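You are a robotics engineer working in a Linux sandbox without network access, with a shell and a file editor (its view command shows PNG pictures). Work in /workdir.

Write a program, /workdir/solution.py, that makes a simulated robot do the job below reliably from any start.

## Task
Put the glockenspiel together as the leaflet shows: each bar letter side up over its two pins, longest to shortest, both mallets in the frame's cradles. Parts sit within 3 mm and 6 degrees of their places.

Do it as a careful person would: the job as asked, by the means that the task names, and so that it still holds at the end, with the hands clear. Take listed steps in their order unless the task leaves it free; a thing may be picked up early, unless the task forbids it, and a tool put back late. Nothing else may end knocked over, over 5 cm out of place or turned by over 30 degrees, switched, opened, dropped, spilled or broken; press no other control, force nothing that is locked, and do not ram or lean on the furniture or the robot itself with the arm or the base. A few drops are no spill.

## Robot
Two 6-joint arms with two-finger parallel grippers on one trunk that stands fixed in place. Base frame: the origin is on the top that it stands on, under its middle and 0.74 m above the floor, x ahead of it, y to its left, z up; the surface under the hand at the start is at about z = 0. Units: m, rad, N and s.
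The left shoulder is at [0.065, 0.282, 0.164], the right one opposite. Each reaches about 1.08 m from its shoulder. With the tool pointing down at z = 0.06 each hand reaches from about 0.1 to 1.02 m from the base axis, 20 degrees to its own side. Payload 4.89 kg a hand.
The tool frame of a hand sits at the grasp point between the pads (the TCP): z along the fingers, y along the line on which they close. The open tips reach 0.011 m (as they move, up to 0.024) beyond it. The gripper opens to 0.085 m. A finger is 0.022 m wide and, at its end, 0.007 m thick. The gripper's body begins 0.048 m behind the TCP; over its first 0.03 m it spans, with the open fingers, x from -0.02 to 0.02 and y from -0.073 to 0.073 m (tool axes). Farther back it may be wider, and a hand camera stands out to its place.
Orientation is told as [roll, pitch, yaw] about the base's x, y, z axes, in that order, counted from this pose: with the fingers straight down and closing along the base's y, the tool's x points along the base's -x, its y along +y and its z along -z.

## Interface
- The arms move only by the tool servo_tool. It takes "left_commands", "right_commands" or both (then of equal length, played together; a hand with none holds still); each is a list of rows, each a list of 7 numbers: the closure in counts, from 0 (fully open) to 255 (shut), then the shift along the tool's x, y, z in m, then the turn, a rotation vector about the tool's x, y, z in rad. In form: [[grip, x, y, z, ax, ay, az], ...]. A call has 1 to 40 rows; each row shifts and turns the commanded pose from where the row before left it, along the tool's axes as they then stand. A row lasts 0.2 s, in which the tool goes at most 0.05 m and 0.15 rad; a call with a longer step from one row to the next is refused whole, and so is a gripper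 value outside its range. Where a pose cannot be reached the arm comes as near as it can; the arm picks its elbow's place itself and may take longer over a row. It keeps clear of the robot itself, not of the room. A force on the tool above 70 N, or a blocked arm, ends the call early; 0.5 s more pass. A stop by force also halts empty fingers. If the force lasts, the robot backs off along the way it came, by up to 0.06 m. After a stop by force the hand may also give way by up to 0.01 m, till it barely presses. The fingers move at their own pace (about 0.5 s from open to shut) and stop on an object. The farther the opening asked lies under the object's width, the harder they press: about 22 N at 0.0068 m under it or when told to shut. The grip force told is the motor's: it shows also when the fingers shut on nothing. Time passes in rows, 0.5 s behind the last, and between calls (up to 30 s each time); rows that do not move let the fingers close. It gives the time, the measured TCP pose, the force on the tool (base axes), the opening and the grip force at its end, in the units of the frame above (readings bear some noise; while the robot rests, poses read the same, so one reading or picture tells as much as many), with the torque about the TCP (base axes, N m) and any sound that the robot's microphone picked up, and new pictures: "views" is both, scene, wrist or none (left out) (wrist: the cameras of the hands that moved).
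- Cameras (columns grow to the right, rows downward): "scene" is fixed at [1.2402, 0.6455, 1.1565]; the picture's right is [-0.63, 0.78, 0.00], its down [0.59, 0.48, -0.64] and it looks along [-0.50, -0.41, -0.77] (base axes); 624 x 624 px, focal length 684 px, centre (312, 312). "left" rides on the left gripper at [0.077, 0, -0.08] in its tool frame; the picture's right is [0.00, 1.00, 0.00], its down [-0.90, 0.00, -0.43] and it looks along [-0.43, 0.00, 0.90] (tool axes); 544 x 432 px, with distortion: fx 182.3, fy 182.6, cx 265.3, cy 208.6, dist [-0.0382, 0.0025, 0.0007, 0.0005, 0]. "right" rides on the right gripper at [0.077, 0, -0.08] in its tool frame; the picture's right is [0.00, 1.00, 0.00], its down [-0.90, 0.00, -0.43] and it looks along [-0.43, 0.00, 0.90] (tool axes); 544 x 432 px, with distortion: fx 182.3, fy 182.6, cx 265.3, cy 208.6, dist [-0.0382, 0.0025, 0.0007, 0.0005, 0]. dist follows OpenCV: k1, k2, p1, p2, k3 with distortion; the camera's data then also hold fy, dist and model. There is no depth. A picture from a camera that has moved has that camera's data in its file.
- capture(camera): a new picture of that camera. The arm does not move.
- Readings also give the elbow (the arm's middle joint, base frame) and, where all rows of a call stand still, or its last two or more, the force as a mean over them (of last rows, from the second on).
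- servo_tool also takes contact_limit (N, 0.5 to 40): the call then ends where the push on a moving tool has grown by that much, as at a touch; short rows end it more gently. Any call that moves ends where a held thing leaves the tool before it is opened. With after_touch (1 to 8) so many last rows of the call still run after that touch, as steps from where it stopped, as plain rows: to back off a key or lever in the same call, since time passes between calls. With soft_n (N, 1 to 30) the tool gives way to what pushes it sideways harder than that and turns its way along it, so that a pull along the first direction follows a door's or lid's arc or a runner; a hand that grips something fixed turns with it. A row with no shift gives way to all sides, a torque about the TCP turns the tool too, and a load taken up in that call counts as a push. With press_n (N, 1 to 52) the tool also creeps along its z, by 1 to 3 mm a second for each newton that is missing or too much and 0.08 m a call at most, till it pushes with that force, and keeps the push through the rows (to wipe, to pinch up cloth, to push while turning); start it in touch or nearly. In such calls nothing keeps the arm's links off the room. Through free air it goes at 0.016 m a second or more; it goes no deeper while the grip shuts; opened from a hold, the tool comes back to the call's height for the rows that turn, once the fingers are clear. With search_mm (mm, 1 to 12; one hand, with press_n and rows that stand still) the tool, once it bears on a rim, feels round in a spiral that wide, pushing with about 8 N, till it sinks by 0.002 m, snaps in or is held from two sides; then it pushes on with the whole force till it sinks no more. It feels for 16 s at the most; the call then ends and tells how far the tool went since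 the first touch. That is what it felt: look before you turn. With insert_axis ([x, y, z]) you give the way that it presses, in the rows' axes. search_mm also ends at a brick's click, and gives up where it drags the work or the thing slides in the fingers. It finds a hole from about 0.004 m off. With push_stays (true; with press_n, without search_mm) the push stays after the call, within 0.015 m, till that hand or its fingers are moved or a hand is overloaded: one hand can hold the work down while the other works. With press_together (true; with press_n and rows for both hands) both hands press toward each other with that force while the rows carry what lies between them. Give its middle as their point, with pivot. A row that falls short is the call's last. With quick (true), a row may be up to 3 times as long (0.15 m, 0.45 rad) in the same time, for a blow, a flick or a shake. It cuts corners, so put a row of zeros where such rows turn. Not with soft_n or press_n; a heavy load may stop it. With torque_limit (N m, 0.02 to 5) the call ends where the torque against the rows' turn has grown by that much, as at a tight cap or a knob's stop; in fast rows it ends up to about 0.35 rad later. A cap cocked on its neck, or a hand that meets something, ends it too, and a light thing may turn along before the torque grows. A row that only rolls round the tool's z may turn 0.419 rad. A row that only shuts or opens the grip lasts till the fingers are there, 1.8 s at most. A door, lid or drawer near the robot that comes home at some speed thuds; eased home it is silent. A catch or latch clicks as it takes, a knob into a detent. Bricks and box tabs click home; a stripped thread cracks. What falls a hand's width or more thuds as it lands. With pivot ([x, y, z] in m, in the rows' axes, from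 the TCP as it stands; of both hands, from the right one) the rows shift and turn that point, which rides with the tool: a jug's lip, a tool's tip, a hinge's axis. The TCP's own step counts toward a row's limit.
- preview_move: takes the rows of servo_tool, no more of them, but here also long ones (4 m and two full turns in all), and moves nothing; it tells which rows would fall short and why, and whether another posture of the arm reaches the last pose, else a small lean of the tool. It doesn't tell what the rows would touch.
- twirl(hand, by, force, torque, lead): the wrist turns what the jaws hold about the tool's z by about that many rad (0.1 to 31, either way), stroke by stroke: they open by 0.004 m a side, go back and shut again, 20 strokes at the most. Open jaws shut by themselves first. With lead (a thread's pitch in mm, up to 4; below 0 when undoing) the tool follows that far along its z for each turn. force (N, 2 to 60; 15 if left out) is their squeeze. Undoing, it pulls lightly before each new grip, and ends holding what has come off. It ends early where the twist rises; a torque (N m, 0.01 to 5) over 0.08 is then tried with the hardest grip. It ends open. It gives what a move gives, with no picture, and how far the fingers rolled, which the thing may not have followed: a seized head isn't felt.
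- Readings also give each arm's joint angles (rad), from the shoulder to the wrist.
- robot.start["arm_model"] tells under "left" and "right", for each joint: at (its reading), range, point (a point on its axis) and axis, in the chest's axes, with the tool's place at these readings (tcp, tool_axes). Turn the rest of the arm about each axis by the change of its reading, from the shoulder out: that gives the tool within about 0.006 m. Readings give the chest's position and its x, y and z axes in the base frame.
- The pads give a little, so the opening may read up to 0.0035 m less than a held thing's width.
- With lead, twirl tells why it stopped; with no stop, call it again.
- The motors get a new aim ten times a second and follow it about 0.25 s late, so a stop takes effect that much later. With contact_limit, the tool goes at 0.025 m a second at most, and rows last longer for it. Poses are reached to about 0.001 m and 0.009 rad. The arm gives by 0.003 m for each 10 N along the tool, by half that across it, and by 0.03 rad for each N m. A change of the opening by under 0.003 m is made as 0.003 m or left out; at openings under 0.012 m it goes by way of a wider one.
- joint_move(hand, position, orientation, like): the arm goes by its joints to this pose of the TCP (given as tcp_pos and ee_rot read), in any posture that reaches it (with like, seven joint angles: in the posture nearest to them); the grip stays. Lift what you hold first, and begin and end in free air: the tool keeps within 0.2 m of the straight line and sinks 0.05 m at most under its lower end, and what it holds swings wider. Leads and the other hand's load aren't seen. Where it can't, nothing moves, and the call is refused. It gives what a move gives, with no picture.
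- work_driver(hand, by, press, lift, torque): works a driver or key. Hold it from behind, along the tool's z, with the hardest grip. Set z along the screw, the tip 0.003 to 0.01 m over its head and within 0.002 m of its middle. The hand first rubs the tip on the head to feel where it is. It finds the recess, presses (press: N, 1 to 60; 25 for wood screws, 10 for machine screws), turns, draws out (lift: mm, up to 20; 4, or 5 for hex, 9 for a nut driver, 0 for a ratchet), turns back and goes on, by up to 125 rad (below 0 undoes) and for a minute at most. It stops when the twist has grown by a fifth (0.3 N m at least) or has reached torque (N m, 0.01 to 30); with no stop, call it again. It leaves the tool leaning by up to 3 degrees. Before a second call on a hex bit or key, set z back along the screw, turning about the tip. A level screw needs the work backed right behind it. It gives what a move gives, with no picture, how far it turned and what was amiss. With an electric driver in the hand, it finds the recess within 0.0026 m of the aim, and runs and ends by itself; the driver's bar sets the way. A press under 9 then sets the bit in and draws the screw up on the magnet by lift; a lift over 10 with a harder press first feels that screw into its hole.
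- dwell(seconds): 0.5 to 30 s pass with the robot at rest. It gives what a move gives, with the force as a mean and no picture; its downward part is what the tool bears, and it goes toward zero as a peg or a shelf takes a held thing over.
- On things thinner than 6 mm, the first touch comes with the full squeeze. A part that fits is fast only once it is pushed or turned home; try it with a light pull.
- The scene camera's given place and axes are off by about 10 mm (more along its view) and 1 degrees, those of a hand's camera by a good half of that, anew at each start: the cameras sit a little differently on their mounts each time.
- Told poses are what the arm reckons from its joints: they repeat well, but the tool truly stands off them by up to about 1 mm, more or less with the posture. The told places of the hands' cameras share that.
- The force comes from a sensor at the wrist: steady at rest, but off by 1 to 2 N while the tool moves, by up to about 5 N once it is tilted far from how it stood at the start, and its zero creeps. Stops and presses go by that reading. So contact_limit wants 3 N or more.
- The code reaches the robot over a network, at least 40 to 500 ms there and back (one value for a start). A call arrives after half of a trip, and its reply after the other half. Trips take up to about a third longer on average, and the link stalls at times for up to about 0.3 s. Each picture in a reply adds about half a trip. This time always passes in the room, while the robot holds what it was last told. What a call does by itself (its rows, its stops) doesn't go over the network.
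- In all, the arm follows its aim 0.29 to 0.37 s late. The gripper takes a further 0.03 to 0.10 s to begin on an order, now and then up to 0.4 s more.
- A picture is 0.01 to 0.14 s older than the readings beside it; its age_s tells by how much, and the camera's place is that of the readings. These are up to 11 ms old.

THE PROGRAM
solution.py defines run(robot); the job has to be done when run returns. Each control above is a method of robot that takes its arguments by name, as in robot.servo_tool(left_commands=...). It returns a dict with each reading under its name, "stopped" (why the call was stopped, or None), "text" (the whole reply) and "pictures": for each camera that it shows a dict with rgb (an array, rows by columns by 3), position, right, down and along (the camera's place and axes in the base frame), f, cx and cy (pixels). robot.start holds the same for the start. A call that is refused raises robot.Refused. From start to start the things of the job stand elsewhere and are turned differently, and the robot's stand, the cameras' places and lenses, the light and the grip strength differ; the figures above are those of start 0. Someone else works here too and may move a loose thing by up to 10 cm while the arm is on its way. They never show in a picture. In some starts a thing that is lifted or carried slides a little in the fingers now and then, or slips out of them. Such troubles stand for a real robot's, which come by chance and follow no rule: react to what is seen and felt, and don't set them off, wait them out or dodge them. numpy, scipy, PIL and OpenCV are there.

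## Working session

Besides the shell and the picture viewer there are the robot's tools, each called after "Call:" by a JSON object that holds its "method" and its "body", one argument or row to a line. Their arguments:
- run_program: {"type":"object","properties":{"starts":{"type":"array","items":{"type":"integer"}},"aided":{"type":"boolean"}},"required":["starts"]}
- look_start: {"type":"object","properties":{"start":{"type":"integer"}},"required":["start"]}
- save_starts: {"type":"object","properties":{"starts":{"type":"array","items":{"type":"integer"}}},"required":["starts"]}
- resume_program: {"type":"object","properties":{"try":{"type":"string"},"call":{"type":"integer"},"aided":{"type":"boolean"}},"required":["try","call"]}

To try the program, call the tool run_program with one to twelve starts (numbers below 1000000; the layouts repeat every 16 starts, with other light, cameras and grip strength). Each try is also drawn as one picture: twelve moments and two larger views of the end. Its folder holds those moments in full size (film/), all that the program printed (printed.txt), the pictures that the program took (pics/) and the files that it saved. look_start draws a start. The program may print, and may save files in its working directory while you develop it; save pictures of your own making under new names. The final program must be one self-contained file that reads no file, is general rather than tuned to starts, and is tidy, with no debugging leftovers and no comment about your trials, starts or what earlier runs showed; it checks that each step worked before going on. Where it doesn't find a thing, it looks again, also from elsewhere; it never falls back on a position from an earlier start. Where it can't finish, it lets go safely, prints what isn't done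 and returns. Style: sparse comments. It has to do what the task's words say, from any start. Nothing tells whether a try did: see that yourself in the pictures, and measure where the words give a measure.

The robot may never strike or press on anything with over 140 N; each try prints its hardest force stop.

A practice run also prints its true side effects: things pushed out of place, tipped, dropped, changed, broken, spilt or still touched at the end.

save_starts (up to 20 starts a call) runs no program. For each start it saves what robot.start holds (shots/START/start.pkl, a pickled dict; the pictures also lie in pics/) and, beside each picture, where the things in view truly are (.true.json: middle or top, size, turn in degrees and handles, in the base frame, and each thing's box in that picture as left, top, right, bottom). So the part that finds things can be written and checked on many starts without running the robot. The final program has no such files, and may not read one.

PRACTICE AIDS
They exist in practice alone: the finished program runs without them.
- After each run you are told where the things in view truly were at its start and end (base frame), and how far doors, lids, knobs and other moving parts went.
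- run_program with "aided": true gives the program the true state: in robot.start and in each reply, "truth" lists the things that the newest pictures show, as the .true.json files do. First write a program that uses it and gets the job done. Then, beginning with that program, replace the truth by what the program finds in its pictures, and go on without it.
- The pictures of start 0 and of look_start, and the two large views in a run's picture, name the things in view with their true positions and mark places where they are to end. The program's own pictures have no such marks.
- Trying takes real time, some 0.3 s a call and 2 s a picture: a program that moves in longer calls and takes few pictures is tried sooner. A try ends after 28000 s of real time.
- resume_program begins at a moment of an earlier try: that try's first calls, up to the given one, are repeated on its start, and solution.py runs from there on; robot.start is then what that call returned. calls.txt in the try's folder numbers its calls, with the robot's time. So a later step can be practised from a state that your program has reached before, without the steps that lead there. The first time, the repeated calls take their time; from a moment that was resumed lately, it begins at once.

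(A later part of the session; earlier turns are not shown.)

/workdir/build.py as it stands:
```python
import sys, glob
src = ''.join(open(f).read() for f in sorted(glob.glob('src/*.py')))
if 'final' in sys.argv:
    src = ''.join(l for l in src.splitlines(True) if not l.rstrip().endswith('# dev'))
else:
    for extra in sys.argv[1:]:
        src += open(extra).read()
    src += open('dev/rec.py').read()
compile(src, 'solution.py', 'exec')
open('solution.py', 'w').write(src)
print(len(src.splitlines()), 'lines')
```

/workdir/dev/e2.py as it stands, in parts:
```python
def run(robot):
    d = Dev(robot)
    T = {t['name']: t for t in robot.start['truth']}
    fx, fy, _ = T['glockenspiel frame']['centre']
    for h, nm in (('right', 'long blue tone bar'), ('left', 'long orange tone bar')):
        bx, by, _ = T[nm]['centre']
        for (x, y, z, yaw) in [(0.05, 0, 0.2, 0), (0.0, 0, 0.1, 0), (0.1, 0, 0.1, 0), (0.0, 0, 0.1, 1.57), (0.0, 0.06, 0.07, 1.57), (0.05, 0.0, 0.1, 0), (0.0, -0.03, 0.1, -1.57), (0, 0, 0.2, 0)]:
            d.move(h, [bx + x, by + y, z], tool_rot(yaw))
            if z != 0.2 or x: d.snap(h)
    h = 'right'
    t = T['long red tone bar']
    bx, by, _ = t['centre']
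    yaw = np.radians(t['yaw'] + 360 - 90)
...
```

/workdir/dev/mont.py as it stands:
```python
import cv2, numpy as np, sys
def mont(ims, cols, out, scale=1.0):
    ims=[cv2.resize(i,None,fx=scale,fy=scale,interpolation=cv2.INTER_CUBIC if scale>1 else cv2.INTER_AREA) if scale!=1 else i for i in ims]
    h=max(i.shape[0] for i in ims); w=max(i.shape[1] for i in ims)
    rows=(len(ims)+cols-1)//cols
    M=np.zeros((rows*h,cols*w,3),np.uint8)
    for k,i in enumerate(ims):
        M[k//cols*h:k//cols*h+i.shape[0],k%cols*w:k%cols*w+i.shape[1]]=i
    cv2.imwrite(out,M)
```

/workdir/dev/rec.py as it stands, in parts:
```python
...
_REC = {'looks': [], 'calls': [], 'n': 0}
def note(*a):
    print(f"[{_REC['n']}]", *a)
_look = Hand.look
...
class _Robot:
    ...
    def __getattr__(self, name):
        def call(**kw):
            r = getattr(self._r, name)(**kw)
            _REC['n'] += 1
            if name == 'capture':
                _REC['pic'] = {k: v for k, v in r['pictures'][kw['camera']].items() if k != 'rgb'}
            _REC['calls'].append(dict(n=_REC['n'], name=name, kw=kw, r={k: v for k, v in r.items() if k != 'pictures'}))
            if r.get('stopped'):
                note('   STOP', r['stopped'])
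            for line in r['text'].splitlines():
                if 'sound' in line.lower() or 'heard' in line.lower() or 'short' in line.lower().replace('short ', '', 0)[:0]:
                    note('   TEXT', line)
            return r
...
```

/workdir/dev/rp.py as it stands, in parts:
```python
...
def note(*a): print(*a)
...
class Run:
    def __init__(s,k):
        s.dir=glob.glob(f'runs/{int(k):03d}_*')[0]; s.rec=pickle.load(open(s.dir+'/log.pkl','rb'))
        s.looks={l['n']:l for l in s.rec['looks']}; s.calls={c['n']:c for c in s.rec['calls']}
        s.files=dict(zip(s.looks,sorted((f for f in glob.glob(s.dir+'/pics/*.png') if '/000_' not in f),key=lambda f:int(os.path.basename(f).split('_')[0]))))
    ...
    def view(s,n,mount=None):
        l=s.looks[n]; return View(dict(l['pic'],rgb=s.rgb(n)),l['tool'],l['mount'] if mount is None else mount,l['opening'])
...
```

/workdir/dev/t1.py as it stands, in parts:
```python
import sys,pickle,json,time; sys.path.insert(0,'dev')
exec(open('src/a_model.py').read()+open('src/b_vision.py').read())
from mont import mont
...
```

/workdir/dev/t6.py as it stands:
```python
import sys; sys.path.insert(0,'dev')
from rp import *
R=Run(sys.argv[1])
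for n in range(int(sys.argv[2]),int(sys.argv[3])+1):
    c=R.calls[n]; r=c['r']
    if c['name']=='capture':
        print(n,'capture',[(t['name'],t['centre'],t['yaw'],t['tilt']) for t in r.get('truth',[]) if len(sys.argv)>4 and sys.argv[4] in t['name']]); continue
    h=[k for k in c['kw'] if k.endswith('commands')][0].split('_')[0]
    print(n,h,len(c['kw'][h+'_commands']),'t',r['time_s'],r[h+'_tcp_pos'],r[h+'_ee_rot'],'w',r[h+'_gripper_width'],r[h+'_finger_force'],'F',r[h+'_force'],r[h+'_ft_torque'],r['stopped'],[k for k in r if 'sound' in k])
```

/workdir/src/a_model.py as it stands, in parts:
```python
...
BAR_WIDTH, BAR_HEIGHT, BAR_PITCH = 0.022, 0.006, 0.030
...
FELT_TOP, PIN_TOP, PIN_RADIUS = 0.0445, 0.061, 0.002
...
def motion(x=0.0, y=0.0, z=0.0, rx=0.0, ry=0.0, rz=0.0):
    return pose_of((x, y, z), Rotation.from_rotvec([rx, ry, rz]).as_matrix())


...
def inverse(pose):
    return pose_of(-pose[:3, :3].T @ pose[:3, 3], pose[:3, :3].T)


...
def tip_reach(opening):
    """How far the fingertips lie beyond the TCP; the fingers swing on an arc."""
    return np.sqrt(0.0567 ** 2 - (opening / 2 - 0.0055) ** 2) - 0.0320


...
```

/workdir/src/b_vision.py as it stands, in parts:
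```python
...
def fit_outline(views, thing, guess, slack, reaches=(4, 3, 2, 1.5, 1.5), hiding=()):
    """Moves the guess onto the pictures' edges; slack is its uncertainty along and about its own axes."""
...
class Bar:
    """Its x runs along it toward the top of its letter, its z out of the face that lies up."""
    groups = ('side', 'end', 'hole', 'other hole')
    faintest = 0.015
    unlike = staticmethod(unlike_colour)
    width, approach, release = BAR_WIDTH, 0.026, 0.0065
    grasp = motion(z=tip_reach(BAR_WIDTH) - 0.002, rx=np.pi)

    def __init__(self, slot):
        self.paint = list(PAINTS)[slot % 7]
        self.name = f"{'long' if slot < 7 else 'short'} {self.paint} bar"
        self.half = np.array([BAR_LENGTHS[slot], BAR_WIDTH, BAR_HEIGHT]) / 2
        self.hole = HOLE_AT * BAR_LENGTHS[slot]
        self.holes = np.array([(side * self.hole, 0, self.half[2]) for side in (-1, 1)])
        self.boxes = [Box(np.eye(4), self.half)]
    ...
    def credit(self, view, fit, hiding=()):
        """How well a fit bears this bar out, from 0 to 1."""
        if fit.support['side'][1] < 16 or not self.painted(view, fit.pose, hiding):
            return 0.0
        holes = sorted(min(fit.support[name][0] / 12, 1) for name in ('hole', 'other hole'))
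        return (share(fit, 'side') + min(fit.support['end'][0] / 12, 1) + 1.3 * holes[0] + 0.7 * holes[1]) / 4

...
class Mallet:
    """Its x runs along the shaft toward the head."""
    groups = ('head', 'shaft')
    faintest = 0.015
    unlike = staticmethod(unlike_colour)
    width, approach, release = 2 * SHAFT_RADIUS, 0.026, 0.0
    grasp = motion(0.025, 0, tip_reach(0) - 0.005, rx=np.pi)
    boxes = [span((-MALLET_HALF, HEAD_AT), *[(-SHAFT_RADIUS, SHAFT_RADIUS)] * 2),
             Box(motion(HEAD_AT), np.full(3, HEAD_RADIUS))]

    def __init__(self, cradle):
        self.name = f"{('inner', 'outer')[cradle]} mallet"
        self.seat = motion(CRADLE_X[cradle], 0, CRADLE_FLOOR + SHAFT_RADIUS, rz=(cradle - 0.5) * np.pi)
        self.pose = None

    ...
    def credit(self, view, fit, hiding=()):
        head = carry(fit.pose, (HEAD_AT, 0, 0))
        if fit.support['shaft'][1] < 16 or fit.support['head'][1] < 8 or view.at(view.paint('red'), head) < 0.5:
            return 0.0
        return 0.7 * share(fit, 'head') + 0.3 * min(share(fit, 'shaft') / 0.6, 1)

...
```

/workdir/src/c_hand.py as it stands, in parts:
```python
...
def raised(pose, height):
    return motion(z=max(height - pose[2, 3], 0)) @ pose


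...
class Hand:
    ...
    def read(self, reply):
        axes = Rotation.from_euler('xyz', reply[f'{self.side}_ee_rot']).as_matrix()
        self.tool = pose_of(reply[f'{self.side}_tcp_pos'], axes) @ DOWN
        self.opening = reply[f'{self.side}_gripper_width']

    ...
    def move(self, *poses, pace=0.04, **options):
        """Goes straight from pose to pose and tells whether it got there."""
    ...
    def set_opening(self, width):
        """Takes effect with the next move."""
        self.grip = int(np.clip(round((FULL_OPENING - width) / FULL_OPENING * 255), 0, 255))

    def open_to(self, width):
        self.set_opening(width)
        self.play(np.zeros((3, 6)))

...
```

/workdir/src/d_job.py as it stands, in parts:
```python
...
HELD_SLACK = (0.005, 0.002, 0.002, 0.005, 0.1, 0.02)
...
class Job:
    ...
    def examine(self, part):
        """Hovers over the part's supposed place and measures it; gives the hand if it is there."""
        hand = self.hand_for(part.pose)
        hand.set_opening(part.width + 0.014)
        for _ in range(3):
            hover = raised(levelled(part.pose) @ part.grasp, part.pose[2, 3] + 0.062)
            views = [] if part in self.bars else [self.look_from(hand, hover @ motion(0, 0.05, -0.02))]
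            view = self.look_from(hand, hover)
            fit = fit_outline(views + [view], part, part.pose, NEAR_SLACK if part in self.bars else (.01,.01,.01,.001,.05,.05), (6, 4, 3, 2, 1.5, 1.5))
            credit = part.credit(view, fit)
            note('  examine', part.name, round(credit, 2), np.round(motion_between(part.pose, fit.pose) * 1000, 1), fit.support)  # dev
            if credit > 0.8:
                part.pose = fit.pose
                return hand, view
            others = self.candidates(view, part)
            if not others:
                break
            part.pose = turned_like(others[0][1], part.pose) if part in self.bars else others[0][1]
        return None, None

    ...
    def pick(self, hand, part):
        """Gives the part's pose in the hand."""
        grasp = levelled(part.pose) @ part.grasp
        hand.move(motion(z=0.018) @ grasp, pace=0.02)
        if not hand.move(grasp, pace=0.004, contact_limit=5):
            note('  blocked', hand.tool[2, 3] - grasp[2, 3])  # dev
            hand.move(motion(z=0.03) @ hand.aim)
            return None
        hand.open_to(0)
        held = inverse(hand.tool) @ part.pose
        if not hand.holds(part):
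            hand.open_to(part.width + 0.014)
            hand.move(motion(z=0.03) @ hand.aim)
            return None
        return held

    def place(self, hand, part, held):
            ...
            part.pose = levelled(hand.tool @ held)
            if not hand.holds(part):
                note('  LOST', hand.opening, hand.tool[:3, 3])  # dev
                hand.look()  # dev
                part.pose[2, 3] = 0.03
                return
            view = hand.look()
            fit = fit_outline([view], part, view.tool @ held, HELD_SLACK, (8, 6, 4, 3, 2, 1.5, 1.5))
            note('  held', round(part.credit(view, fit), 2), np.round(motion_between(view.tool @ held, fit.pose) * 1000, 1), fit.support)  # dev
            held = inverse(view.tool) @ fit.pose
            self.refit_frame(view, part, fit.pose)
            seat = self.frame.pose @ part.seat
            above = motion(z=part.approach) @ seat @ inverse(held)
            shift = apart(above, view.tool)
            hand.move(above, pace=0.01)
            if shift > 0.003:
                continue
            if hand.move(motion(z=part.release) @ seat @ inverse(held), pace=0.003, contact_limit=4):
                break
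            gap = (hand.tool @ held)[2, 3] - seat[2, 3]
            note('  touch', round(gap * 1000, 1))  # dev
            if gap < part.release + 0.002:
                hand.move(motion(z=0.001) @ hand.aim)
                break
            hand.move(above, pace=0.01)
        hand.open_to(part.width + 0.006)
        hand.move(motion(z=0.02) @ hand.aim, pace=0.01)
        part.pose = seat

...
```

```bash
cd /workdir; python - <<'EOF'
s=open('dev/rec.py').read()
s=s.replace("""    print(f"[{_REC['n']}]", *a)""","""    with open('notes.txt', 'a') as f:
        print(f"[{_REC['n']}]", *a, file=f)""")
s=s.replace("""if 'sound' in line.lower() or 'heard' in line.lower() or 'short' in line.lower().replace('short ', '', 0)[:0]:""","""if any(w in line.lower() for w in ('sound', 'heard', 'thud')):""")
open('dev/rec.py','w').write(s)
s=open('dev/rp.py').read()
s=s.replace("""glob.glob(f'runs/{int(k):03d}_*')[0]""","""glob.glob('runs/%03d_start%s'%(int(str(k).split(':')[0]),(str(k).split(':')+['*'])[1]))[0]""")
open('dev/rp.py','w').write(s)
EOF
cat > dev/ev.py <<'EOF'
"""Events of a run, from the logged truth: where a part was seen to change place."""
import sys; sys.path.insert(0,'dev')
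from rp import *
for k in sys.argv[1:]:
    R=Run(k); print('==',R.dir); last={}
    for n,c in R.calls.items():
        r=c['r']
        if r.get('stopped') and 'left the tool' in r['stopped']:
            h=[k for k in c['kw'] if k.endswith('commands')][0].split('_')[0]
            print(n,'LOST',h,r['stopped'][:18],'of',len(c['kw'][h+'_commands']),r[h+'_tcp_pos'],round(r[h+'_ee_rot'][2],2),'t',r['time_s'])
        if c['name']!='capture': continue
        for t in r.get('truth',[]):
            if 'mallet' in t['name']:
                if t['tilt']!=12 and t['centre'][2]<0.05 and last.get('m')!=t['centre']: print('  ',n,'mallet',t['centre'],t['yaw'],t['tilt']); last['m']=t['centre']
                continue
            p=np.array(t['centre']); nm=t['name'].replace(' tone bar','')
            if nm in last and np.linalg.norm(p-last[nm])>0.003:
                usual=abs(p[2]-0.048)<0.0015 and t['tilt']<2 or (abs(p[2]-0.0735)<0.002 and t['tilt']<2)
                if not usual: print('  ',n,nm,last[nm],'->',p,'yaw',t['yaw'],'tilt',t['tilt'],t['foot_top_z'])
            last[nm]=p
EOF
python dev/ev.py 5 6:1 6:2 6:3 6:4 6:5 6:6
```

```text
== runs/005_start0
70 LOST left stopped in row 4 ( of 19 [0.5747, 0.4258, 0.1103] 1.4 t 142.9
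169 LOST right stopped in row 5 ( of 19 [0.6059, -0.1736, 0.1102] 1.37 t 320.5
   170 short yellow [ 0.643 -0.247  0.023] -> [ 0.624 -0.226  0.023] yaw -157.0 tilt 0 [0.02, 0.026]
   246 mallet [0.601, 0.083, 0.031] -84.0 14
   253 mallet [0.518, 0.093, 0.032] -90.0 15
   253 mallet [0.601, 0.083, 0.031] -84.0 14
   255 mallet [0.518, 0.093, 0.032] -90.0 15
   255 mallet [0.601, 0.083, 0.031] -84.0 14
   257 mallet [0.518, 0.093, 0.032] -90.0 15
   257 mallet [0.601, 0.083, 0.031] -84.0 14
   260 mallet [0.518, 0.093, 0.032] -90.0 15
   260 mallet [0.601, 0.083, 0.031] -84.0 14
   262 mallet [0.518, 0.093, 0.032] -90.0 15
   262 mallet [0.601, 0.083, 0.031] -84.0 14
   275 mallet [0.518, 0.093, 0.032] -90.0 15
   275 mallet [0.601, 0.083, 0.031] -84.0 14
   277 mallet [0.518, 0.093, 0.032] -90.0 15
   277 mallet [0.601, 0.083, 0.031] -84.0 14
   279 mallet [0.518, 0.093, 0.032] -90.0 15
   279 mallet [0.601, 0.083, 0.031] -84.0 14
   282 mallet [0.518, 0.093, 0.032] -90.0 15
   282 mallet [0.601, 0.083, 0.031] -84.0 14
   284 mallet [0.518, 0.093, 0.032] -90.0 15
   284 mallet [0.601, 0.083, 0.031] -84.0 14
   286 mallet [0.518, 0.093, 0.032] -90.0 15
   286 mallet [0.601, 0.083, 0.031] -84.0 14
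   299 mallet [0.518, 0.093, 0.032] -89.0 15
   299 mallet [0.601, 0.083, 0.031] -84.0 14
   301 mallet [0.518, 0.093, 0.032] -89.0 15
   301 mallet [0.601, 0.083, 0.031] -84.0 14
   304 mallet [0.518, 0.093, 0.032] -89.0 15
   304 mallet [0.601, 0.083, 0.031] -84.0 14
   306 mallet [0.518, 0.093, 0.032] -89.0 15
   306 mallet [0.601, 0.083, 0.031] -84.0 14
   308 mallet [0.518, 0.093, 0.032] -89.0 15
   308 mallet [0.601, 0.083, 0.031] -84.0 14
   314 mallet [0.518, 0.093, 0.032] -89.0 15
   318 mallet [0.518, 0.092, 0.032] -89.0 15
   322 mallet [0.518, 0.091, 0.032] -89.0 15
   333 mallet [0.515, 0.094, 0.047] -91.0 7
   335 mallet [0.518, 0.091, 0.032] -89.0 15
   335 mallet [0.515, 0.094, 0.047] -91.0 7
   337 mallet [0.518, 0.091, 0.032] -89.0 15
   337 mallet [0.515, 0.094, 0.047] -91.0 7
   339 mallet [0.518, 0.091, 0.032] -89.0 15
   339 mallet [0.515, 0.094, 0.047] -91.0 7
   341 mallet [0.518, 0.091, 0.032] -89.0 15
   341 mallet [0.515, 0.094, 0.047] -91.0 7
   343 mallet [0.518, 0.091, 0.032] -89.0 15
   343 mallet [0.515, 0.094, 0.047] -91.0 7
   345 mallet [0.518, 0.091, 0.032] -89.0 15
   345 mallet [0.515, 0.094, 0.047] -91.0 7
   347 mallet [0.518, 0.091, 0.032] -89.0 15
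   347 mallet [0.515, 0.094, 0.047] -91.0 7
   349 mallet [0.518, 0.091, 0.032] -89.0 15
   349 mallet [0.515, 0.094, 0.047] -91.0 7
   352 mallet [0.518, 0.091, 0.032] -89.0 15
   352 mallet [0.515, 0.094, 0.047] -91.0 7
   354 mallet [0.518, 0.091, 0.032] -89.0 15
   354 mallet [0.515, 0.094, 0.047] -91.0 7
   357 mallet [0.518, 0.091, 0.032] -89.0 15
   357 mallet [0.515, 0.094, 0.047] -91.0 7
   359 mallet [0.518, 0.091, 0.032] -89.0 15
   359 mallet [0.515, 0.094, 0.047] -91.0 7
   361 mallet [0.518, 0.091, 0.032] -89.0 15
   361 mallet [0.515, 0.094, 0.047] -91.0 7
   363 mallet [0.518, 0.091, 0.032] -89.0 15
   363 mallet [0.515, 0.094, 0.047] -91.0 7
   365 mallet [0.518, 0.091, 0.032] -89.0 15
   365 mallet [0.515, 0.094, 0.047] -91.0 7
   367 mallet [0.518, 0.091, 0.032] -89.0 15
   367 mallet [0.515, 0.094, 0.047] -91.0 7
   369 mallet [0.518, 0.091, 0.032] -89.0 15
   369 mallet [0.515, 0.094, 0.047] -91.0 7
   372 mallet [0.518, 0.091, 0.032] -89.0 15
   372 mallet [0.515, 0.094, 0.047] -91.0 7
   375 mallet [0.518, 0.091, 0.032] -89.0 15
   375 mallet [0.515, 0.094, 0.047] -91.0 7
   387 mallet [0.549, 0.093, 0.033] 90.0 26
   387 mallet [0.562, 0.093, 0.029] 79.0 79
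   389 mallet [0.549, 0.093, 0.033] 90.0 26
   389 mallet [0.562, 0.093, 0.029] 79.0 79
   391 mallet [0.549, 0.093, 0.033] 90.0 26
   391 mallet [0.562, 0.093, 0.029] 79.0 79
   396 mallet [0.549, 0.093, 0.032] 90.0 15
   396 mallet [0.562, 0.093, 0.03] 79.0 82
   401 mallet [0.549, 0.093, 0.032] 90.0 15
   401 mallet [0.562, 0.093, 0.03] 79.0 83
== runs/006_start1
   41 long orange [0.473 0.389 0.023] -> [ 0.41  -0.136  0.071] yaw 90.0 tilt 1 [0.067, 0.075]
   224 mallet [0.646, 0.006, 0.031] 89.0 15
   231 mallet [0.502, 0.012, 0.032] -91.0 15
   233 mallet [0.646, 0.006, 0.031] 89.0 15
   233 mallet [0.502, 0.012, 0.032] -91.0 15
   235 mallet [0.646, 0.006, 0.031] 89.0 15
   235 mallet [0.502, 0.012, 0.032] -91.0 15
   237 mallet [0.646, 0.006, 0.031] 89.0 15
   237 mallet [0.502, 0.012, 0.032] -91.0 15
   239 mallet [0.646, 0.006, 0.031] 89.0 15
   239 mallet [0.502, 0.012, 0.032] -91.0 15
   241 mallet [0.646, 0.006, 0.031] 89.0 15
   241 mallet [0.502, 0.012, 0.032] -91.0 15
   253 mallet [0.533, 0.013, 0.032] 89.0 15
   253 mallet [0.502, 0.012, 0.032] -91.0 15
   255 mallet [0.533, 0.013, 0.032] 89.0 15
   255 mallet [0.502, 0.012, 0.032] -91.0 15
== runs/006_start2
24 LOST right stopped in row 3 ( of 3 [0.4563, -0.3181, 0.0658] 1.59 t 71.5
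   110 long blue [ 0.504 -0.318  0.023] -> [ 0.412 -0.015  0.071] yaw 90.0 tilt 1 [0.068, 0.075]
124 LOST left stopped in row 13  of 16 [0.4179, 0.0626, 0.1101] 0.19 t 243.1
   125 long purple [0.458 0.386 0.023] -> [0.398 0.115 0.019] yaw -109.0 tilt 90 [0.008, 0.03]
160 LOST right stopped in row 12  of 18 [0.4121, -0.0746, 0.1099] 0.52 t 309.8
   161 short red [ 0.408 -0.319  0.023] -> [ 0.415 -0.142  0.059] yaw 136.0 tilt 8 [0.049, 0.069]
   177 short red [ 0.415 -0.142  0.059] -> [0.411 0.045 0.072] yaw 89.0 tilt 5 [0.068, 0.077]
235 LOST left stopped in row 4 ( of 16 [0.4927, 0.3549, 0.1099] 1.34 t 431.5
   236 short teal [0.506 0.386 0.023] -> [0.503 0.386 0.023] yaw 1.0 tilt 180 [0.02, 0.026]
   246 short teal [0.503 0.386 0.023] -> [0.414 0.165 0.073] yaw -91.0 tilt 179 [0.069, 0.076]
   252 short teal [0.414 0.165 0.073] -> [0.414 0.166 0.048] yaw -91.0 tilt 180 [0.045, 0.051]
   281 mallet [0.65, 0.046, 0.031] 95.0 15
   287 mallet [0.502, 0.014, 0.032] -90.0 15
   289 mallet [0.65, 0.046, 0.031] 95.0 15
   289 mallet [0.502, 0.014, 0.032] -90.0 15
   291 mallet [0.65, 0.046, 0.031] 95.0 15
   291 mallet [0.502, 0.014, 0.032] -90.0 15
   293 mallet [0.65, 0.046, 0.031] 95.0 15
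   293 mallet [0.502, 0.014, 0.032] -90.0 15
   295 mallet [0.65, 0.046, 0.031] 95.0 15
   295 mallet [0.502, 0.014, 0.032] -90.0 15
   297 mallet [0.65, 0.046, 0.031] 95.0 15
   297 mallet [0.502, 0.014, 0.032] -90.0 15
   299 mallet [0.65, 0.046, 0.031] 95.0 15
   299 mallet [0.502, 0.014, 0.032] -90.0 15
   301 mallet [0.65, 0.046, 0.031] 95.0 15
   301 mallet [0.502, 0.014, 0.032] -90.0 15
   303 mallet [0.65, 0.046, 0.031] 95.0 15
   303 mallet [0.502, 0.014, 0.032] -90.0 15
   305 mallet [0.65, 0.046, 0.031] 95.0 15
   305 mallet [0.502, 0.014, 0.032] -90.0 15
   307 mallet [0.65, 0.046, 0.031] 95.0 15
   307 mallet [0.502, 0.014, 0.032] -90.0 15
   312 mallet [0.65, 0.046, 0.031] 95.0 15
   312 mallet [0.502, 0.014, 0.032] -90.0 15
   314 mallet [0.65, 0.046, 0.031] 95.0 15
   314 mallet [0.502, 0.014, 0.032] -90.0 15
   319 mallet [0.65, 0.046, 0.031] 95.0 15
   319 mallet [0.502, 0.014, 0.032] -90.0 15
   321 mallet [0.65, 0.046, 0.031] 95.0 15
   321 mallet [0.502, 0.014, 0.032] -90.0 15
   326 mallet [0.65, 0.046, 0.031] 95.0 15
   326 mallet [0.502, 0.014, 0.032] -90.0 15
   328 mallet [0.65, 0.046, 0.031] 95.0 15
   328 mallet [0.502, 0.014, 0.032] -90.0 15
== runs/006_start3
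   224 mallet [0.636, -0.005, 0.031] 84.0 14
   230 mallet [0.503, -0.011, 0.032] -89.0 15
   232 mallet [0.636, -0.005, 0.031] 84.0 14
   232 mallet [0.503, -0.011, 0.032] -89.0 15
   234 mallet [0.636, -0.005, 0.031] 84.0 14
   234 mallet [0.503, -0.011, 0.032] -89.0 15
   236 mallet [0.636, -0.005, 0.031] 84.0 14
   236 mallet [0.503, -0.011, 0.032] -89.0 15
   238 mallet [0.636, -0.005, 0.031] 84.0 14
   238 mallet [0.503, -0.011, 0.032] -89.0 15
   240 mallet [0.636, -0.005, 0.031] 84.0 14
   240 mallet [0.503, -0.011, 0.032] -89.0 15
   253 mallet [0.533, -0.012, 0.032] 90.0 15
   253 mallet [0.503, -0.011, 0.032] -89.0 15
   255 mallet [0.533, -0.012, 0.032] 90.0 15
   255 mallet [0.503, -0.011, 0.032] -89.0 15
== runs/006_start4
99 LOST right stopped in row 16  of 16 [0.4017, 0.0845, 0.0962] 0.01 t 210.3
   100 long blue [ 0.488 -0.208  0.023] -> [0.403 0.074 0.056] yaw 91.0 tilt 89 [0.045, 0.067]
   153 short red [ 0.392 -0.208  0.023] -> [0.399 0.144 0.071] yaw 91.0 tilt 0 [0.068, 0.075]
226 LOST right stopped in row 6 ( of 19 [0.5076, -0.1031, 0.11] 1.24 t 426.1
   227 short blue [ 0.536 -0.208  0.023] -> [ 0.508 -0.144  0.017] yaw 172.0 tilt 12 [0.004, 0.031]
   284 mallet [0.63, 0.095, 0.031] 89.0 14
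   291 mallet [0.492, 0.116, 0.032] -89.0 15
   293 mallet [0.63, 0.095, 0.031] 89.0 14
   293 mallet [0.492, 0.116, 0.032] -89.0 15
   295 mallet [0.63, 0.095, 0.031] 89.0 14
   295 mallet [0.492, 0.116, 0.032] -89.0 15
   297 mallet [0.63, 0.095, 0.031] 89.0 14
   297 mallet [0.492, 0.116, 0.032] -89.0 15
   299 mallet [0.63, 0.095, 0.031] 89.0 14
   299 mallet [0.492, 0.116, 0.032] -89.0 15
   301 mallet [0.63, 0.095, 0.031] 89.0 14
   301 mallet [0.492, 0.116, 0.032] -89.0 15
   314 mallet [0.523, 0.116, 0.032] 91.0 15
   314 mallet [0.492, 0.116, 0.032] -89.0 15
   316 mallet [0.523, 0.116, 0.032] 91.0 15
   316 mallet [0.492, 0.116, 0.032] -89.0 15
== runs/006_start5
   225 mallet [0.652, 0.079, 0.031] 97.0 14
   232 mallet [0.497, 0.022, 0.032] -91.0 15
   234 mallet [0.652, 0.079, 0.031] 97.0 14
   234 mallet [0.497, 0.022, 0.032] -91.0 15
   236 mallet [0.652, 0.079, 0.031] 97.0 14
   236 mallet [0.497, 0.022, 0.032] -91.0 15
   238 mallet [0.652, 0.079, 0.031] 97.0 14
   238 mallet [0.497, 0.022, 0.032] -91.0 15
   240 mallet [0.652, 0.079, 0.031] 97.0 14
   240 mallet [0.497, 0.022, 0.032] -91.0 15
   242 mallet [0.652, 0.079, 0.031] 97.0 14
   242 mallet [0.497, 0.022, 0.032] -91.0 15
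   254 mallet [0.529, 0.021, 0.032] 89.0 15
   254 mallet [0.497, 0.022, 0.032] -91.0 15
   256 mallet [0.529, 0.021, 0.032] 89.0 15
   256 mallet [0.497, 0.022, 0.032] -91.0 15
== runs/006_start6
   225 mallet [0.637, 0.11, 0.031] 89.0 13
   231 mallet [0.512, 0.068, 0.032] -92.0 15
   233 mallet [0.637, 0.11, 0.031] 89.0 13
   233 mallet [0.512, 0.068, 0.032] -92.0 15
   235 mallet [0.637, 0.11, 0.031] 89.0 13
   235 mallet [0.512, 0.068, 0.032] -92.0 15
   237 mallet [0.637, 0.11, 0.031] 89.0 13
   237 mallet [0.512, 0.068, 0.032] -92.0 15
   239 mallet [0.637, 0.11, 0.031] 89.0 13
   239 mallet [0.512, 0.068, 0.032] -92.0 15
   241 mallet [0.637, 0.11, 0.031] 89.0 13
   241 mallet [0.512, 0.068, 0.032] -92.0 15
   253 mallet [0.543, 0.066, 0.032] 88.0 15
   253 mallet [0.512, 0.068, 0.032] -92.0 15
   255 mallet [0.543, 0.066, 0.032] 88.0 15
   255 mallet [0.512, 0.068, 0.032] -92.0 15
```

```bash
cd /workdir; python - <<'EOF'
s=open('dev/ev.py').read()
s=s.replace("""                if t['tilt']!=12 and t['centre'][2]<0.05 and last.get('m')!=t['centre']: print('  ',n,'mallet',t['centre'],t['yaw'],t['tilt']); last['m']=t['centre']
""","""                seen=last.setdefault('m',[]); p=np.array(t['centre'])
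                if all(np.linalg.norm(p-q)>0.004 for q in seen):
                    seen.append(p)
                    if len(seen)>2 and abs(p[2]-0.032)>0.0015 and abs(p[2]-0.058)>0.0015: print('  ',n,'mallet',t['centre'],t['yaw'],t['foot_top_z'])
                continue
""")
open('dev/ev.py','w').write(s)
s=open('src/b_vision.py').read()
s=s.replace("BAR_WIDTH, 0.026, 0.0065","BAR_WIDTH, 0.026, 0.0005").replace("tip_reach(BAR_WIDTH) - 0.002,","tip_reach(BAR_WIDTH) - 0.012,")
s=s.replace("tip_reach(0) - 0.005,","tip_reach(0) - 0.012,")
open('src/b_vision.py','w').write(s)
s=open('src/d_job.py').read()
s=s.replace("hand.move(motion(z=0.018) @ grasp, pace=0.02)","hand.move(motion(z=0.025) @ grasp, pace=0.02)")
s=s.replace("""        hand.open_to(part.width + 0.006)
""","""        hand.set_opening(part.width + (0.0035 if part in self.bars else 0.006))
        hand.move(hand.aim @ motion(y=0.001 if part in self.bars else 0))
""")
s=s.replace("""            note('  held',""","""            if part.credit(view, fit) < 0.85:
                fit = max((fit_outline([view], part, view.tool @ held @ motion(x=x, z=z, ry=p), HELD_SLACK, (4, 3, 2, 1.5)) for x in (-.005, 0, .005) for z in (0, -.004, -.008) for p in (-.15, 0, .15)), key=lambda f: part.credit(view, f))
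            note('  held',""")
s=s.replace("if gap < part.release + 0.002:","if gap < 0.012:")
open('src/d_job.py','w').write(s)
EOF
python build.py
```

```text
894 lines
```

Call:
{"method": "run_program", "body": {
  "starts": [0,2,4],
  "aided": true
}}

```text
start 0: the program ran to its end; ended at 505 s after 279 calls; force stops 0; side effects: none; picture: runs/007_start0/film.png
truly, at the start (base frame, m): glockenspiel frame middle [0.464, 0.093, 0.031], turned 90.0 degrees; long red tone bar middle [0.451, -0.264, 0.023], turned -175.0 degrees; long orange tone bar middle [0.441, 0.467, 0.023], turned 176.0 degrees; long yellow tone bar middle [0.595, -0.251, 0.023], turned -175.0 degrees; long green tone bar middle [0.584, 0.457, 0.023], turned 176.0 degrees; long teal tone bar middle [0.356, -0.272, 0.023], turned -175.0 degrees; long blue tone bar middle [0.499, -0.26, 0.023], turned -175.0 degrees; long purple tone bar middle [0.488, 0.463, 0.023], turned 176.0 degrees; short red tone bar middle [0.404, -0.268, 0.023], turned -175.0 degrees; short orange tone bar middle [0.345, 0.474, 0.023], turned 176.0 degrees; short yellow tone bar middle [0.643, -0.247, 0.023], turned -175.0 degrees; short green tone bar middle [0.393, 0.47, 0.023], turned 176.0 degrees; short teal tone bar middle [0.536, 0.46, 0.023], turned 176.0 degrees; short blue tone bar middle [0.547, -0.256, 0.023], turned -175.0 degrees; red-headed mallet middle [0.638, 0.086, 0.031], turned 96.0 degrees; red-headed mallet middle [0.601, 0.083, 0.031], turned -84.0 degrees
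truly, at the end (base frame, m): glockenspiel frame middle [0.464, 0.093, 0.031], turned 90.0 degrees; long red tone bar middle [0.428, -0.089, 0.048], turned 90.0 degrees; long orange tone bar middle [0.427, -0.059, 0.048], turned 90.0 degrees; long yellow tone bar middle [0.427, -0.029, 0.048], turned 90.0 degrees; long green tone bar middle [0.428, 0.001, 0.048], turned 90.0 degrees; long teal tone bar middle [0.427, 0.031, 0.048], turned 90.0 degrees; long blue tone bar middle [0.427, 0.061, 0.048], turned 90.0 degrees; long purple tone bar middle [0.427, 0.091, 0.048], turned 90.0 degrees; short red tone bar middle [0.428, 0.121, 0.048], turned 90.0 degrees; short orange tone bar middle [0.428, 0.151, 0.048], turned 90.0 degrees; short yellow tone bar middle [0.428, 0.181, 0.048], turned 90.0 degrees; short green tone bar middle [0.426, 0.211, 0.048], turned 90.0 degrees; short teal tone bar middle [0.427, 0.241, 0.048], turned 90.0 degrees; short blue tone bar middle [0.427, 0.272, 0.048], turned 90.0 degrees; red-headed mallet middle [0.518, 0.092, 0.032], turned -90.0 degrees; red-headed mallet middle [0.549, 0.092, 0.032], turned 90.0 degrees
The glockenspiel is together.
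cpu 37.2

start 2: the program ran to its end; ended at 489 s after 283 calls; force stops 0; side effects: none; picture: runs/007_start2/film.png
truly, at the start (base frame, m): glockenspiel frame middle [0.449, 0.015, 0.031], turned 89.0 degrees; long red tone bar middle [0.456, -0.318, 0.023], turned -179.0 degrees; long orange tone bar middle [0.41, 0.386, 0.023], turned 180.0 degrees; long yellow tone bar middle [0.6, -0.316, 0.023], turned -179.0 degrees; long green tone bar middle [0.554, 0.386, 0.023], turned 180.0 degrees; long teal tone bar middle [0.36, -0.32, 0.023], turned -179.0 degrees; long blue tone bar middle [0.504, -0.318, 0.023], turned -179.0 degrees; long purple tone bar middle [0.458, 0.386, 0.023], turned 180.0 degrees; short red tone bar middle [0.408, -0.319, 0.023], turned -179.0 degrees; short orange tone bar middle [0.314, 0.387, 0.023], turned 180.0 degrees; short yellow tone bar middle [0.648, -0.315, 0.023], turned -179.0 degrees; short green tone bar middle [0.362, 0.387, 0.023], turned 180.0 degrees; short teal tone bar middle [0.506, 0.386, 0.023], turned 180.0 degrees; short blue tone bar middle [0.552, -0.317, 0.023], turned -179.0 degrees; red-headed mallet middle [0.651, 0.045, 0.031], turned 95.0 degrees; red-headed mallet middle [0.614, 0.043, 0.031], turned -85.0 degrees
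truly, at the end (base frame, m): glockenspiel frame middle [0.449, 0.013, 0.031], turned 89.0 degrees; long red tone bar middle [0.411, -0.167, 0.048], turned 89.0 degrees; long orange tone bar middle [0.41, -0.137, 0.048], turned 89.0 degrees; long yellow tone bar middle [0.411, -0.107, 0.048], turned 89.0 degrees; long green tone bar middle [0.41, -0.077, 0.048], turned 89.0 degrees; long teal tone bar middle [0.411, -0.047, 0.048], turned 89.0 degrees; long blue tone bar middle [0.412, -0.017, 0.048], turned 89.0 degrees; long purple tone bar middle [0.411, 0.015, 0.048], turned 89.0 degrees; short red tone bar middle [0.413, 0.043, 0.048], turned 89.0 degrees; short orange tone bar middle [0.413, 0.072, 0.048], turned 89.0 degrees; short yellow tone bar middle [0.414, 0.102, 0.048], turned 89.0 degrees; short green tone bar middle [0.413, 0.132, 0.048], turned 89.0 degrees; short teal tone bar middle [0.415, 0.162, 0.048], turned 89.0 degrees; short blue tone bar middle [0.413, 0.194, 0.048], turned 90.0 degrees; red-headed mallet middle [0.534, 0.012, 0.032], turned 90.0 degrees; red-headed mallet middle [0.503, 0.013, 0.032], turned -91.0 degrees
The glockenspiel is together.
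cpu 34.6

start 4: the program ran to its end; ended at 472 s after 277 calls; force stops 0; side effects: none; picture: runs/007_start4/film.png
truly, at the start (base frame, m): glockenspiel frame middle [0.438, 0.115, 0.031], turned 91.0 degrees; long red tone bar middle [0.44, -0.208, 0.023], turned 180.0 degrees; long orange tone bar middle [0.43, 0.52, 0.023], turned 162.0 degrees; long yellow tone bar middle [0.584, -0.208, 0.023], turned 180.0 degrees; long green tone bar middle [0.567, 0.476, 0.023], turned 162.0 degrees; long teal tone bar middle [0.344, -0.208, 0.023], turned 180.0 degrees; long blue tone bar middle [0.488, -0.208, 0.023], turned 180.0 degrees; long purple tone bar middle [0.476, 0.506, 0.023], turned 162.0 degrees; short red tone bar middle [0.392, -0.208, 0.023], turned 180.0 degrees; short orange tone bar middle [0.338, 0.55, 0.023], turned 162.0 degrees; short yellow tone bar middle [0.632, -0.208, 0.023], turned 180.0 degrees; short green tone bar middle [0.384, 0.535, 0.023], turned 162.0 degrees; short teal tone bar middle [0.521, 0.491, 0.023], turned 162.0 degrees; short blue tone bar middle [0.536, -0.208, 0.023], turned 180.0 degrees; red-headed mallet middle [0.63, 0.095, 0.031], turned 89.0 degrees; red-headed mallet middle [0.593, 0.096, 0.031], turned -91.0 degrees
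truly, at the end (base frame, m): glockenspiel frame middle [0.438, 0.113, 0.031], turned 91.0 degrees; long red tone bar middle [0.405, -0.068, 0.048], turned 91.0 degrees; long orange tone bar middle [0.403, -0.038, 0.048], turned 91.0 degrees; long yellow tone bar middle [0.404, -0.008, 0.048], turned 91.0 degrees; long green tone bar middle [0.403, 0.022, 0.048], turned 91.0 degrees; long teal tone bar middle [0.403, 0.052, 0.048], turned 91.0 degrees; long blue tone bar middle [0.402, 0.082, 0.048], turned 91.0 degrees; long purple tone bar middle [0.401, 0.112, 0.048], turned 91.0 degrees; short red tone bar middle [0.401, 0.142, 0.048], turned 91.0 degrees; short orange tone bar middle [0.401, 0.172, 0.048], turned 91.0 degrees; short yellow tone bar middle [0.4, 0.201, 0.048], turned 91.0 degrees; short green tone bar middle [0.399, 0.231, 0.048], turned 91.0 degrees; short teal tone bar middle [0.399, 0.262, 0.048], turned 91.0 degrees; short blue tone bar middle [0.398, 0.293, 0.048], turned 91.0 degrees; red-headed mallet middle [0.523, 0.115, 0.032], turned 91.0 degrees; red-headed mallet middle [0.492, 0.114, 0.032], turned -89.0 degrees
The glockenspiel is together.
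cpu 40.4
```

```bash
cd /workdir; python dev/ev.py 7:0 7:2 7:4; for s in 0 2 4; do echo "-- $s"; grep -h "touch\|blocked\|TEXT" runs/007_start$s/notes.txt | tr '\n' ' ' | cut -c1-600; echo; grep -h "held" runs/007_start$s/notes.txt | grep -v STOP | sed 's/{.*//' | awk '{$1=$1};1' | tr '\n' ';'; echo; done
```

```text
== runs/007_start0
   104 long blue [ 0.499 -0.26   0.023] -> [0.427 0.062 0.071] yaw 90.0 tilt 0 [0.068, 0.074]
   152 short orange [0.345 0.474 0.023] -> [0.428 0.153 0.071] yaw 90.0 tilt 0 [0.068, 0.075]
   270 mallet [0.55, 0.093, 0.06] 90.0 [0.044, 0.075]
== runs/007_start2
   136 short red [ 0.408 -0.319  0.023] -> [0.413 0.044 0.071] yaw 89.0 tilt 0 [0.067, 0.074]
== runs/007_start4
   106 long blue [ 0.488 -0.208  0.023] -> [0.402 0.085 0.068] yaw 91.0 tilt 0 [0.065, 0.071]
   124 long purple [0.476 0.506 0.023] -> [0.402 0.115 0.068] yaw 91.0 tilt 1 [0.064, 0.072]
   142 short red [ 0.392 -0.208  0.023] -> [0.4   0.143 0.07 ] yaw 91.0 tilt 0 [0.067, 0.073]
   190 short green [0.384 0.535 0.023] -> [0.398 0.234 0.07 ] yaw 91.0 tilt 0 [0.067, 0.073]
   268 mallet [0.524, 0.116, 0.07] 91.0 [0.043, 0.097]
-- 0
[43]   touch 10.0 [59]   touch 9.6 [75]   touch 8.7 [91]   touch 7.7 [106]   touch 8.6 [122]   touch 10.8 [138]   touch 8.9 [154]   touch 8.7 [170]   touch 9.7 [186]   touch 9.7 [201]   touch 9.7 [217]   touch 10.2 

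[26] held 0.9 [ 0.5 -0.2 0.9 0. -11.5 -1.4];[41] held 0.9 [ 0.1 -0. 0.7 -0. -5.7 -0.8];[57] held 0.89 [ 0.5 -0. 0.2 -0.1 -1.6 -1. ];[73] held 0.87 [-0.4 0.9 -0.6 -0.3 16.7 -3.4];[89] held 0.85 [ 0.3 0.2 -1.2 0. 13.8 -4.1];[104] held 0.85 [-0.8 0.2 -1. 0. 0.7 -4.5];[120] held 1.0 [-0. 1. 0.3 -0. -3.8 -0.6];[136] held 0.88 [ 0.3 0.8 -0.1 0.2 3.3 -0.7];[152] held 0.98 [-0. 0. -0.8 0. -3.9 -2.2];[168] held 1.0 [ 0.7 0.1 1. 0.1 -3.9 -1.2];[184] held 1.0 [-0.1 -0.1 -0.1 -0.1 -3.7 -0.5];[199] held 1.0 [-0.2 0.2 -0.2 -0. 2.6 -1.7];[215] held 1.0 [ 0.3 -0. 0.1 -0. -7.2 1.2];[246] held 1.0 [-0.1 -0.5 0.4 0. -1.8 0.2];[270] held 1.0 [ 0.1 -1.1 0.2 -0. -4. 4.6];
-- 2
[43]   touch 9.5 [59]   touch 9.3 [75]   touch 8.9 [91]   touch 10.0 [106]   touch 9.1 [122]   touch 8.4 [138]   touch 10.7 [154]   touch 10.0 [170]   touch 10.0 [186]   touch 9.4 [201]   touch 8.2 [219]   touch 9.4 [246]   touch 1.5 

[26] held 1.0 [ 0.6 0.1 0.5 0. -8. 4.2];[41] held 0.88 [ 0. -0.4 0.2 0.1 -0.5 -1.1];[57] held 1.0 [ 0.1 0.4 0.4 0. -2.4 6.7];[73] held 0.94 [-0.4 -0.7 -0.4 0.1 10.9 1. ];[89] held 1.0 [ 0.4 -0.3 0.7 -0.1 -5.5 3.3];[104] held 1.0 [ 0.3 -0.6 -0.4 -0.2 9.6 4.7];[120] held 1.0 [-0.4 -0.5 -0.6 0.1 9.9 0.8];[136] held 0.97 [ 0.1 0.8 -2.7 -0.1 -1.8 11.6];[152] held 1.0 [ 0.8 0.9 1. -0.1 -4.2 -6.8];[168] held 0.99 [ 0.6 0.6 0.5 -0.1 -5.6 0.6];[184] held 1.0 [ 0.4 -0.3 0.5 0. 5.5 -1. ];[199] held 1.0 [-0.3 0.6 -0.3 0.1 10. -2.7];[215] held 0.99 [ 0.3 -0.8 0.3 0. 3. 9.2];[217] held 0.99 [-0.1 -0. -0.1 0. 1.1 -0.2];[244] held 0.89 [ 0.1 -0.3 0.2 -0. -5.5 9.3];[274] held 0.97 [ 0.2 0.2 0.3 0. 3.6 -4.8];
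-- 4
[43]   touch 9.3 [59]   touch 11.0 [77]   touch 8.3 [93]   touch 9.7 [110]   touch 5.9 [128]   touch 3.7 [144]   touch 9.5 [160]   touch 10.3 [176]   touch 10.2 [194]   touch 7.5 [209]   touch 9.6 [227]   touch 11.2 

[26] held 1.0 [ 0.4 0.2 0.5 0.1 -6.9 1.4];[41] held 1.0 [ 0.4 0.3 0.1 -0.1 8.1 -5.5];[57] held 1.0 [ 0.4 -0.3 0.3 0. 3.4 -4.9];[75] held 1.0 [ 0.1 -0.1 0.2 -0. 1. -2.9];[91] held 0.99 [ 0.4 -0.4 -0.2 0.1 0.1 -1.1];[106] held 0.99 [ 0.6 -0. -4.1 -0. -5.9 0.6];[108] held 0.92 [-0.4 0. -0.6 0.1 9.2 -0.2];[124] held 0.97 [-0.1 -0.9 -4.6 0. 12.9 -8.3];[126] held 1.0 [-0.4 -0. -0.8 -0. 0.3 0.3];[142] held 0.99 [ 0.5 -0.9 -0.5 0.1 -9.6 -1.9];[158] held 1.0 [ 0.3 0.6 0.7 -0. 0.3 -6.8];[174] held 1.0 [ 0.7 1.2 1. 0.1 -9.8 -2.5];[190] held 0.99 [ 0.8 -0.9 -2.4 -0.1 -2. 0. ];[192] held 1.0 [-0.1 -0. -0.2 -0.1 2.4 0.5];[207] held 0.99 [ 0.7 0.1 0.4 0. -4.8 -7.3];[223] held 0.98 [ 0.3 -0.6 0.7 -0.1 -4.5 -3.3];[225] held 0.99 [ 0.1 0. 0.2 -0.1 -2.3 0.1];[246] held 0.95 [-0. 0.1 0.2 -0. -2.5 -5.1];[268] held 0.92 [ -0. -0.4 -0.2 0. -16.9 -10.1];
```

```bash
cd /workdir; python dev/t6.py 7:0 40 47 | cut -c1-170; cat > solution.py <<'EOF'
import numpy as np
def run(robot):
    r = robot.start
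    print(r['left_tcp_pos'])
    r = robot.servo_tool(left_commands=[[255,0,0,0.004,0,0,0]]*2, views='none')
    for k in range(13):
        r = robot.servo_tool(left_commands=[[255,0,0,0.001,0,0,0]]+[[255,0,0,0,0,0,0]]*3, views='wrist' if k in (2,6,8,10,12) else 'none')
        T = {t['name']: t for t in r.get('truth', [])}
        print(r['left_tcp_pos'], r['left_force'], r['left_gripper_width'], [(T[n]['centre'], T[n]['foot_top_z']) for n in ('long red tone bar', 'long orange tone bar') if n in T and r['pictures']])
        if r['left_force'][2] > 12: break
EOF
```

```text
40 left 19 t 100.8 [0.4279, -0.0574, 0.0867] [-0.004, 0.0, 0.004] w 0.0216 22.2 F [-0.6, 0.9, -0.4] [-0.14, -0.09, 0.01] None []
41 capture []
42 left 2 t 102.2 [0.4269, -0.0578, 0.0866] [0.002, -0.005, 0.004] w 0.0216 21.4 F [-0.6, 0.7, -0.2] [-0.1, -0.06, 0.01] None []
43 left 10 t 104.4 [0.4268, -0.0577, 0.0693] [0.002, -0.005, 0.004] w 0.0216 21.5 F [0.3, 0.7, 0.6] [-0.09, 0.03, 0.03] stopped in row 8 (left hand): the force on the too
44 left 2 t 105.5 [0.4268, -0.058, 0.0701] [0.002, -0.005, 0.004] w 0.0216 22.1 F [0.2, 0.5, -0.7] [-0.07, 0.03, 0.02] None []
45 left 2 t 106.7 [0.4271, -0.0563, 0.0702] [0.002, -0.005, 0.004] w 0.0259 0.0 F [0.2, 0.3, 0.6] [-0.05, 0.04, 0.02] None []
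46 left 3 t 108.0 [0.4274, -0.0561, 0.0903] [0.002, -0.007, 0.003] w 0.0259 0.0 F [-0.5, 0.7, -0.5] [-0.11, -0.08, -0.03] None []
47 left 2 t 109.2 [0.4275, -0.0564, 0.1094] [0.002, -0.005, 0.004] w 0.036 0.1 F [-0.8, 0.7, -1.0] [-0.1, -0.1, 0.02] None []
```

Call:
{"method": "resume_program", "body": {
  "try": "007_start0",
  "call": 42,
  "aided": true
}}

```text
start 0: the program ran to its end; ended at 124 s after 14 calls; force stops 0; side effects: glock bar1 is still touched; glock bar0 is still touched; picture: runs/008_start0/film.png
truly, at the start (base frame, m): glockenspiel frame middle [0.464, 0.093, 0.031], turned 90.0 degrees; long red tone bar middle [0.451, -0.264, 0.023], turned -175.0 degrees; long orange tone bar middle [0.441, 0.467, 0.023], turned 176.0 degrees; long yellow tone bar middle [0.595, -0.251, 0.023], turned -175.0 degrees; long green tone bar middle [0.584, 0.457, 0.023], turned 176.0 degrees; long teal tone bar middle [0.356, -0.272, 0.023], turned -175.0 degrees; long blue tone bar middle [0.499, -0.26, 0.023], turned -175.0 degrees; long purple tone bar middle [0.488, 0.463, 0.023], turned 176.0 degrees; short red tone bar middle [0.404, -0.268, 0.023], turned -175.0 degrees; short orange tone bar middle [0.345, 0.474, 0.023], turned 176.0 degrees; short yellow tone bar middle [0.643, -0.247, 0.023], turned -175.0 degrees; short green tone bar middle [0.393, 0.47, 0.023], turned 176.0 degrees; short teal tone bar middle [0.536, 0.46, 0.023], turned 176.0 degrees; short blue tone bar middle [0.547, -0.256, 0.023], turned -175.0 degrees; red-headed mallet middle [0.638, 0.086, 0.031], turned 96.0 degrees; red-headed mallet middle [0.601, 0.083, 0.031], turned -84.0 degrees
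truly, at the end (base frame, m): glockenspiel frame middle [0.464, 0.093, 0.031], turned 90.0 degrees; long red tone bar middle [0.428, -0.087, 0.048], turned 90.0 degrees; long orange tone bar middle [0.428, -0.058, 0.057], turned 90.0 degrees; long yellow tone bar middle [0.595, -0.251, 0.023], turned -175.0 degrees; long green tone bar middle [0.584, 0.457, 0.023], turned 176.0 degrees; long teal tone bar middle [0.356, -0.272, 0.023], turned -175.0 degrees; long blue tone bar middle [0.499, -0.26, 0.023], turned -175.0 degrees; long purple tone bar middle [0.488, 0.463, 0.023], turned 176.0 degrees; short red tone bar middle [0.404, -0.268, 0.023], turned -175.0 degrees; short orange tone bar middle [0.345, 0.474, 0.023], turned 176.0 degrees; short yellow tone bar middle [0.643, -0.247, 0.023], turned -175.0 degrees; short green tone bar middle [0.393, 0.47, 0.023], turned 176.0 degrees; short teal tone bar middle [0.536, 0.46, 0.023], turned 176.0 degrees; short blue tone bar middle [0.547, -0.256, 0.023], turned -175.0 degrees; red-headed mallet middle [0.638, 0.086, 0.031], turned 96.0 degrees; red-headed mallet middle [0.601, 0.083, 0.031], turned -84.0 degrees
[0.427, -0.0577, 0.0868]
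[0.4268, -0.0578, 0.0768] [-0.5, 0.1, -0.6] 0.0216 []
[0.4269, -0.0576, 0.076] [-0.6, 0.3, -0.4] 0.0216 []
[0.4274, -0.0571, 0.075] [-0.5, 0.3, -0.5] 0.0216 [([0.428, -0.087, 0.048], [0.045, 0.051]), ([0.428, -0.057, 0.062], [0.059, 0.066])]
[0.4274, -0.0571, 0.0738] [-0.9, 0.3, -0.4] 0.0216 []
[0.4273, -0.0573, 0.0724] [-0.7, 0.4, -0.6] 0.0216 []
[0.4273, -0.0573, 0.0725] [-0.7, 0.8, -0.8] 0.0216 []
[0.4274, -0.0572, 0.0713] [-0.5, 0.5, -0.4] 0.0216 [([0.428, -0.087, 0.048], [0.045, 0.051]), ([0.428, -0.057, 0.059], [0.055, 0.062])]
[0.4273, -0.0571, 0.0703] [-0.3, 0.5, -0.4] 0.0216 []
[0.4274, -0.0572, 0.0695] [-0.8, 0.7, 0.8] 0.0216 [([0.428, -0.087, 0.048], [0.045, 0.051]), ([0.428, -0.057, 0.057], [0.053, 0.06])]
[0.4274, -0.0572, 0.0694] [-1.1, 0.8, 2.8] 0.0216 []
[0.4274, -0.0572, 0.0693] [-1.2, 1.4, 5.1] 0.0216 [([0.428, -0.087, 0.048], [0.045, 0.051]), ([0.428, -0.057, 0.057], [0.053, 0.06])]
[0.4275, -0.0573, 0.0693] [-2.0, 2.1, 7.5] 0.0216 []
[0.4276, -0.0574, 0.0692] [-2.3, 2.9, 9.8] 0.0216 [([0.428, -0.087, 0.048], [0.045, 0.051]), ([0.428, -0.058, 0.057], [0.053, 0.06])]
```

```bash
cd /workdir; python - <<'EOF'
s=open('src/b_vision.py').read()
s=s.replace("tip_reach(BAR_WIDTH) - 0.012,","tip_reach(BAR_WIDTH) - 0.011,")
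open('src/b_vision.py','w').write(s)
s=open('src/d_job.py').read()
s=s.replace("""            if hand.move(motion(z=part.release) @ seat @ inverse(held), pace=0.003, contact_limit=4):""",
"""            goal = motion(z=part.release) @ seat @ inverse(held)
            if part in self.bars[1:]:
                goal = raised(goal, FELT_TOP + BAR_HEIGHT - 0.001 + tip_reach(BAR_WIDTH))
            if hand.move(goal, pace=0.003, contact_limit=4):""")
s=s.replace("(.01,.01,.01,.001,.05,.05)","(.01,.01,.01,.001,.005,.05)")
open('src/d_job.py','w').write(s)
EOF
python build.py
```

```text
897 lines
```

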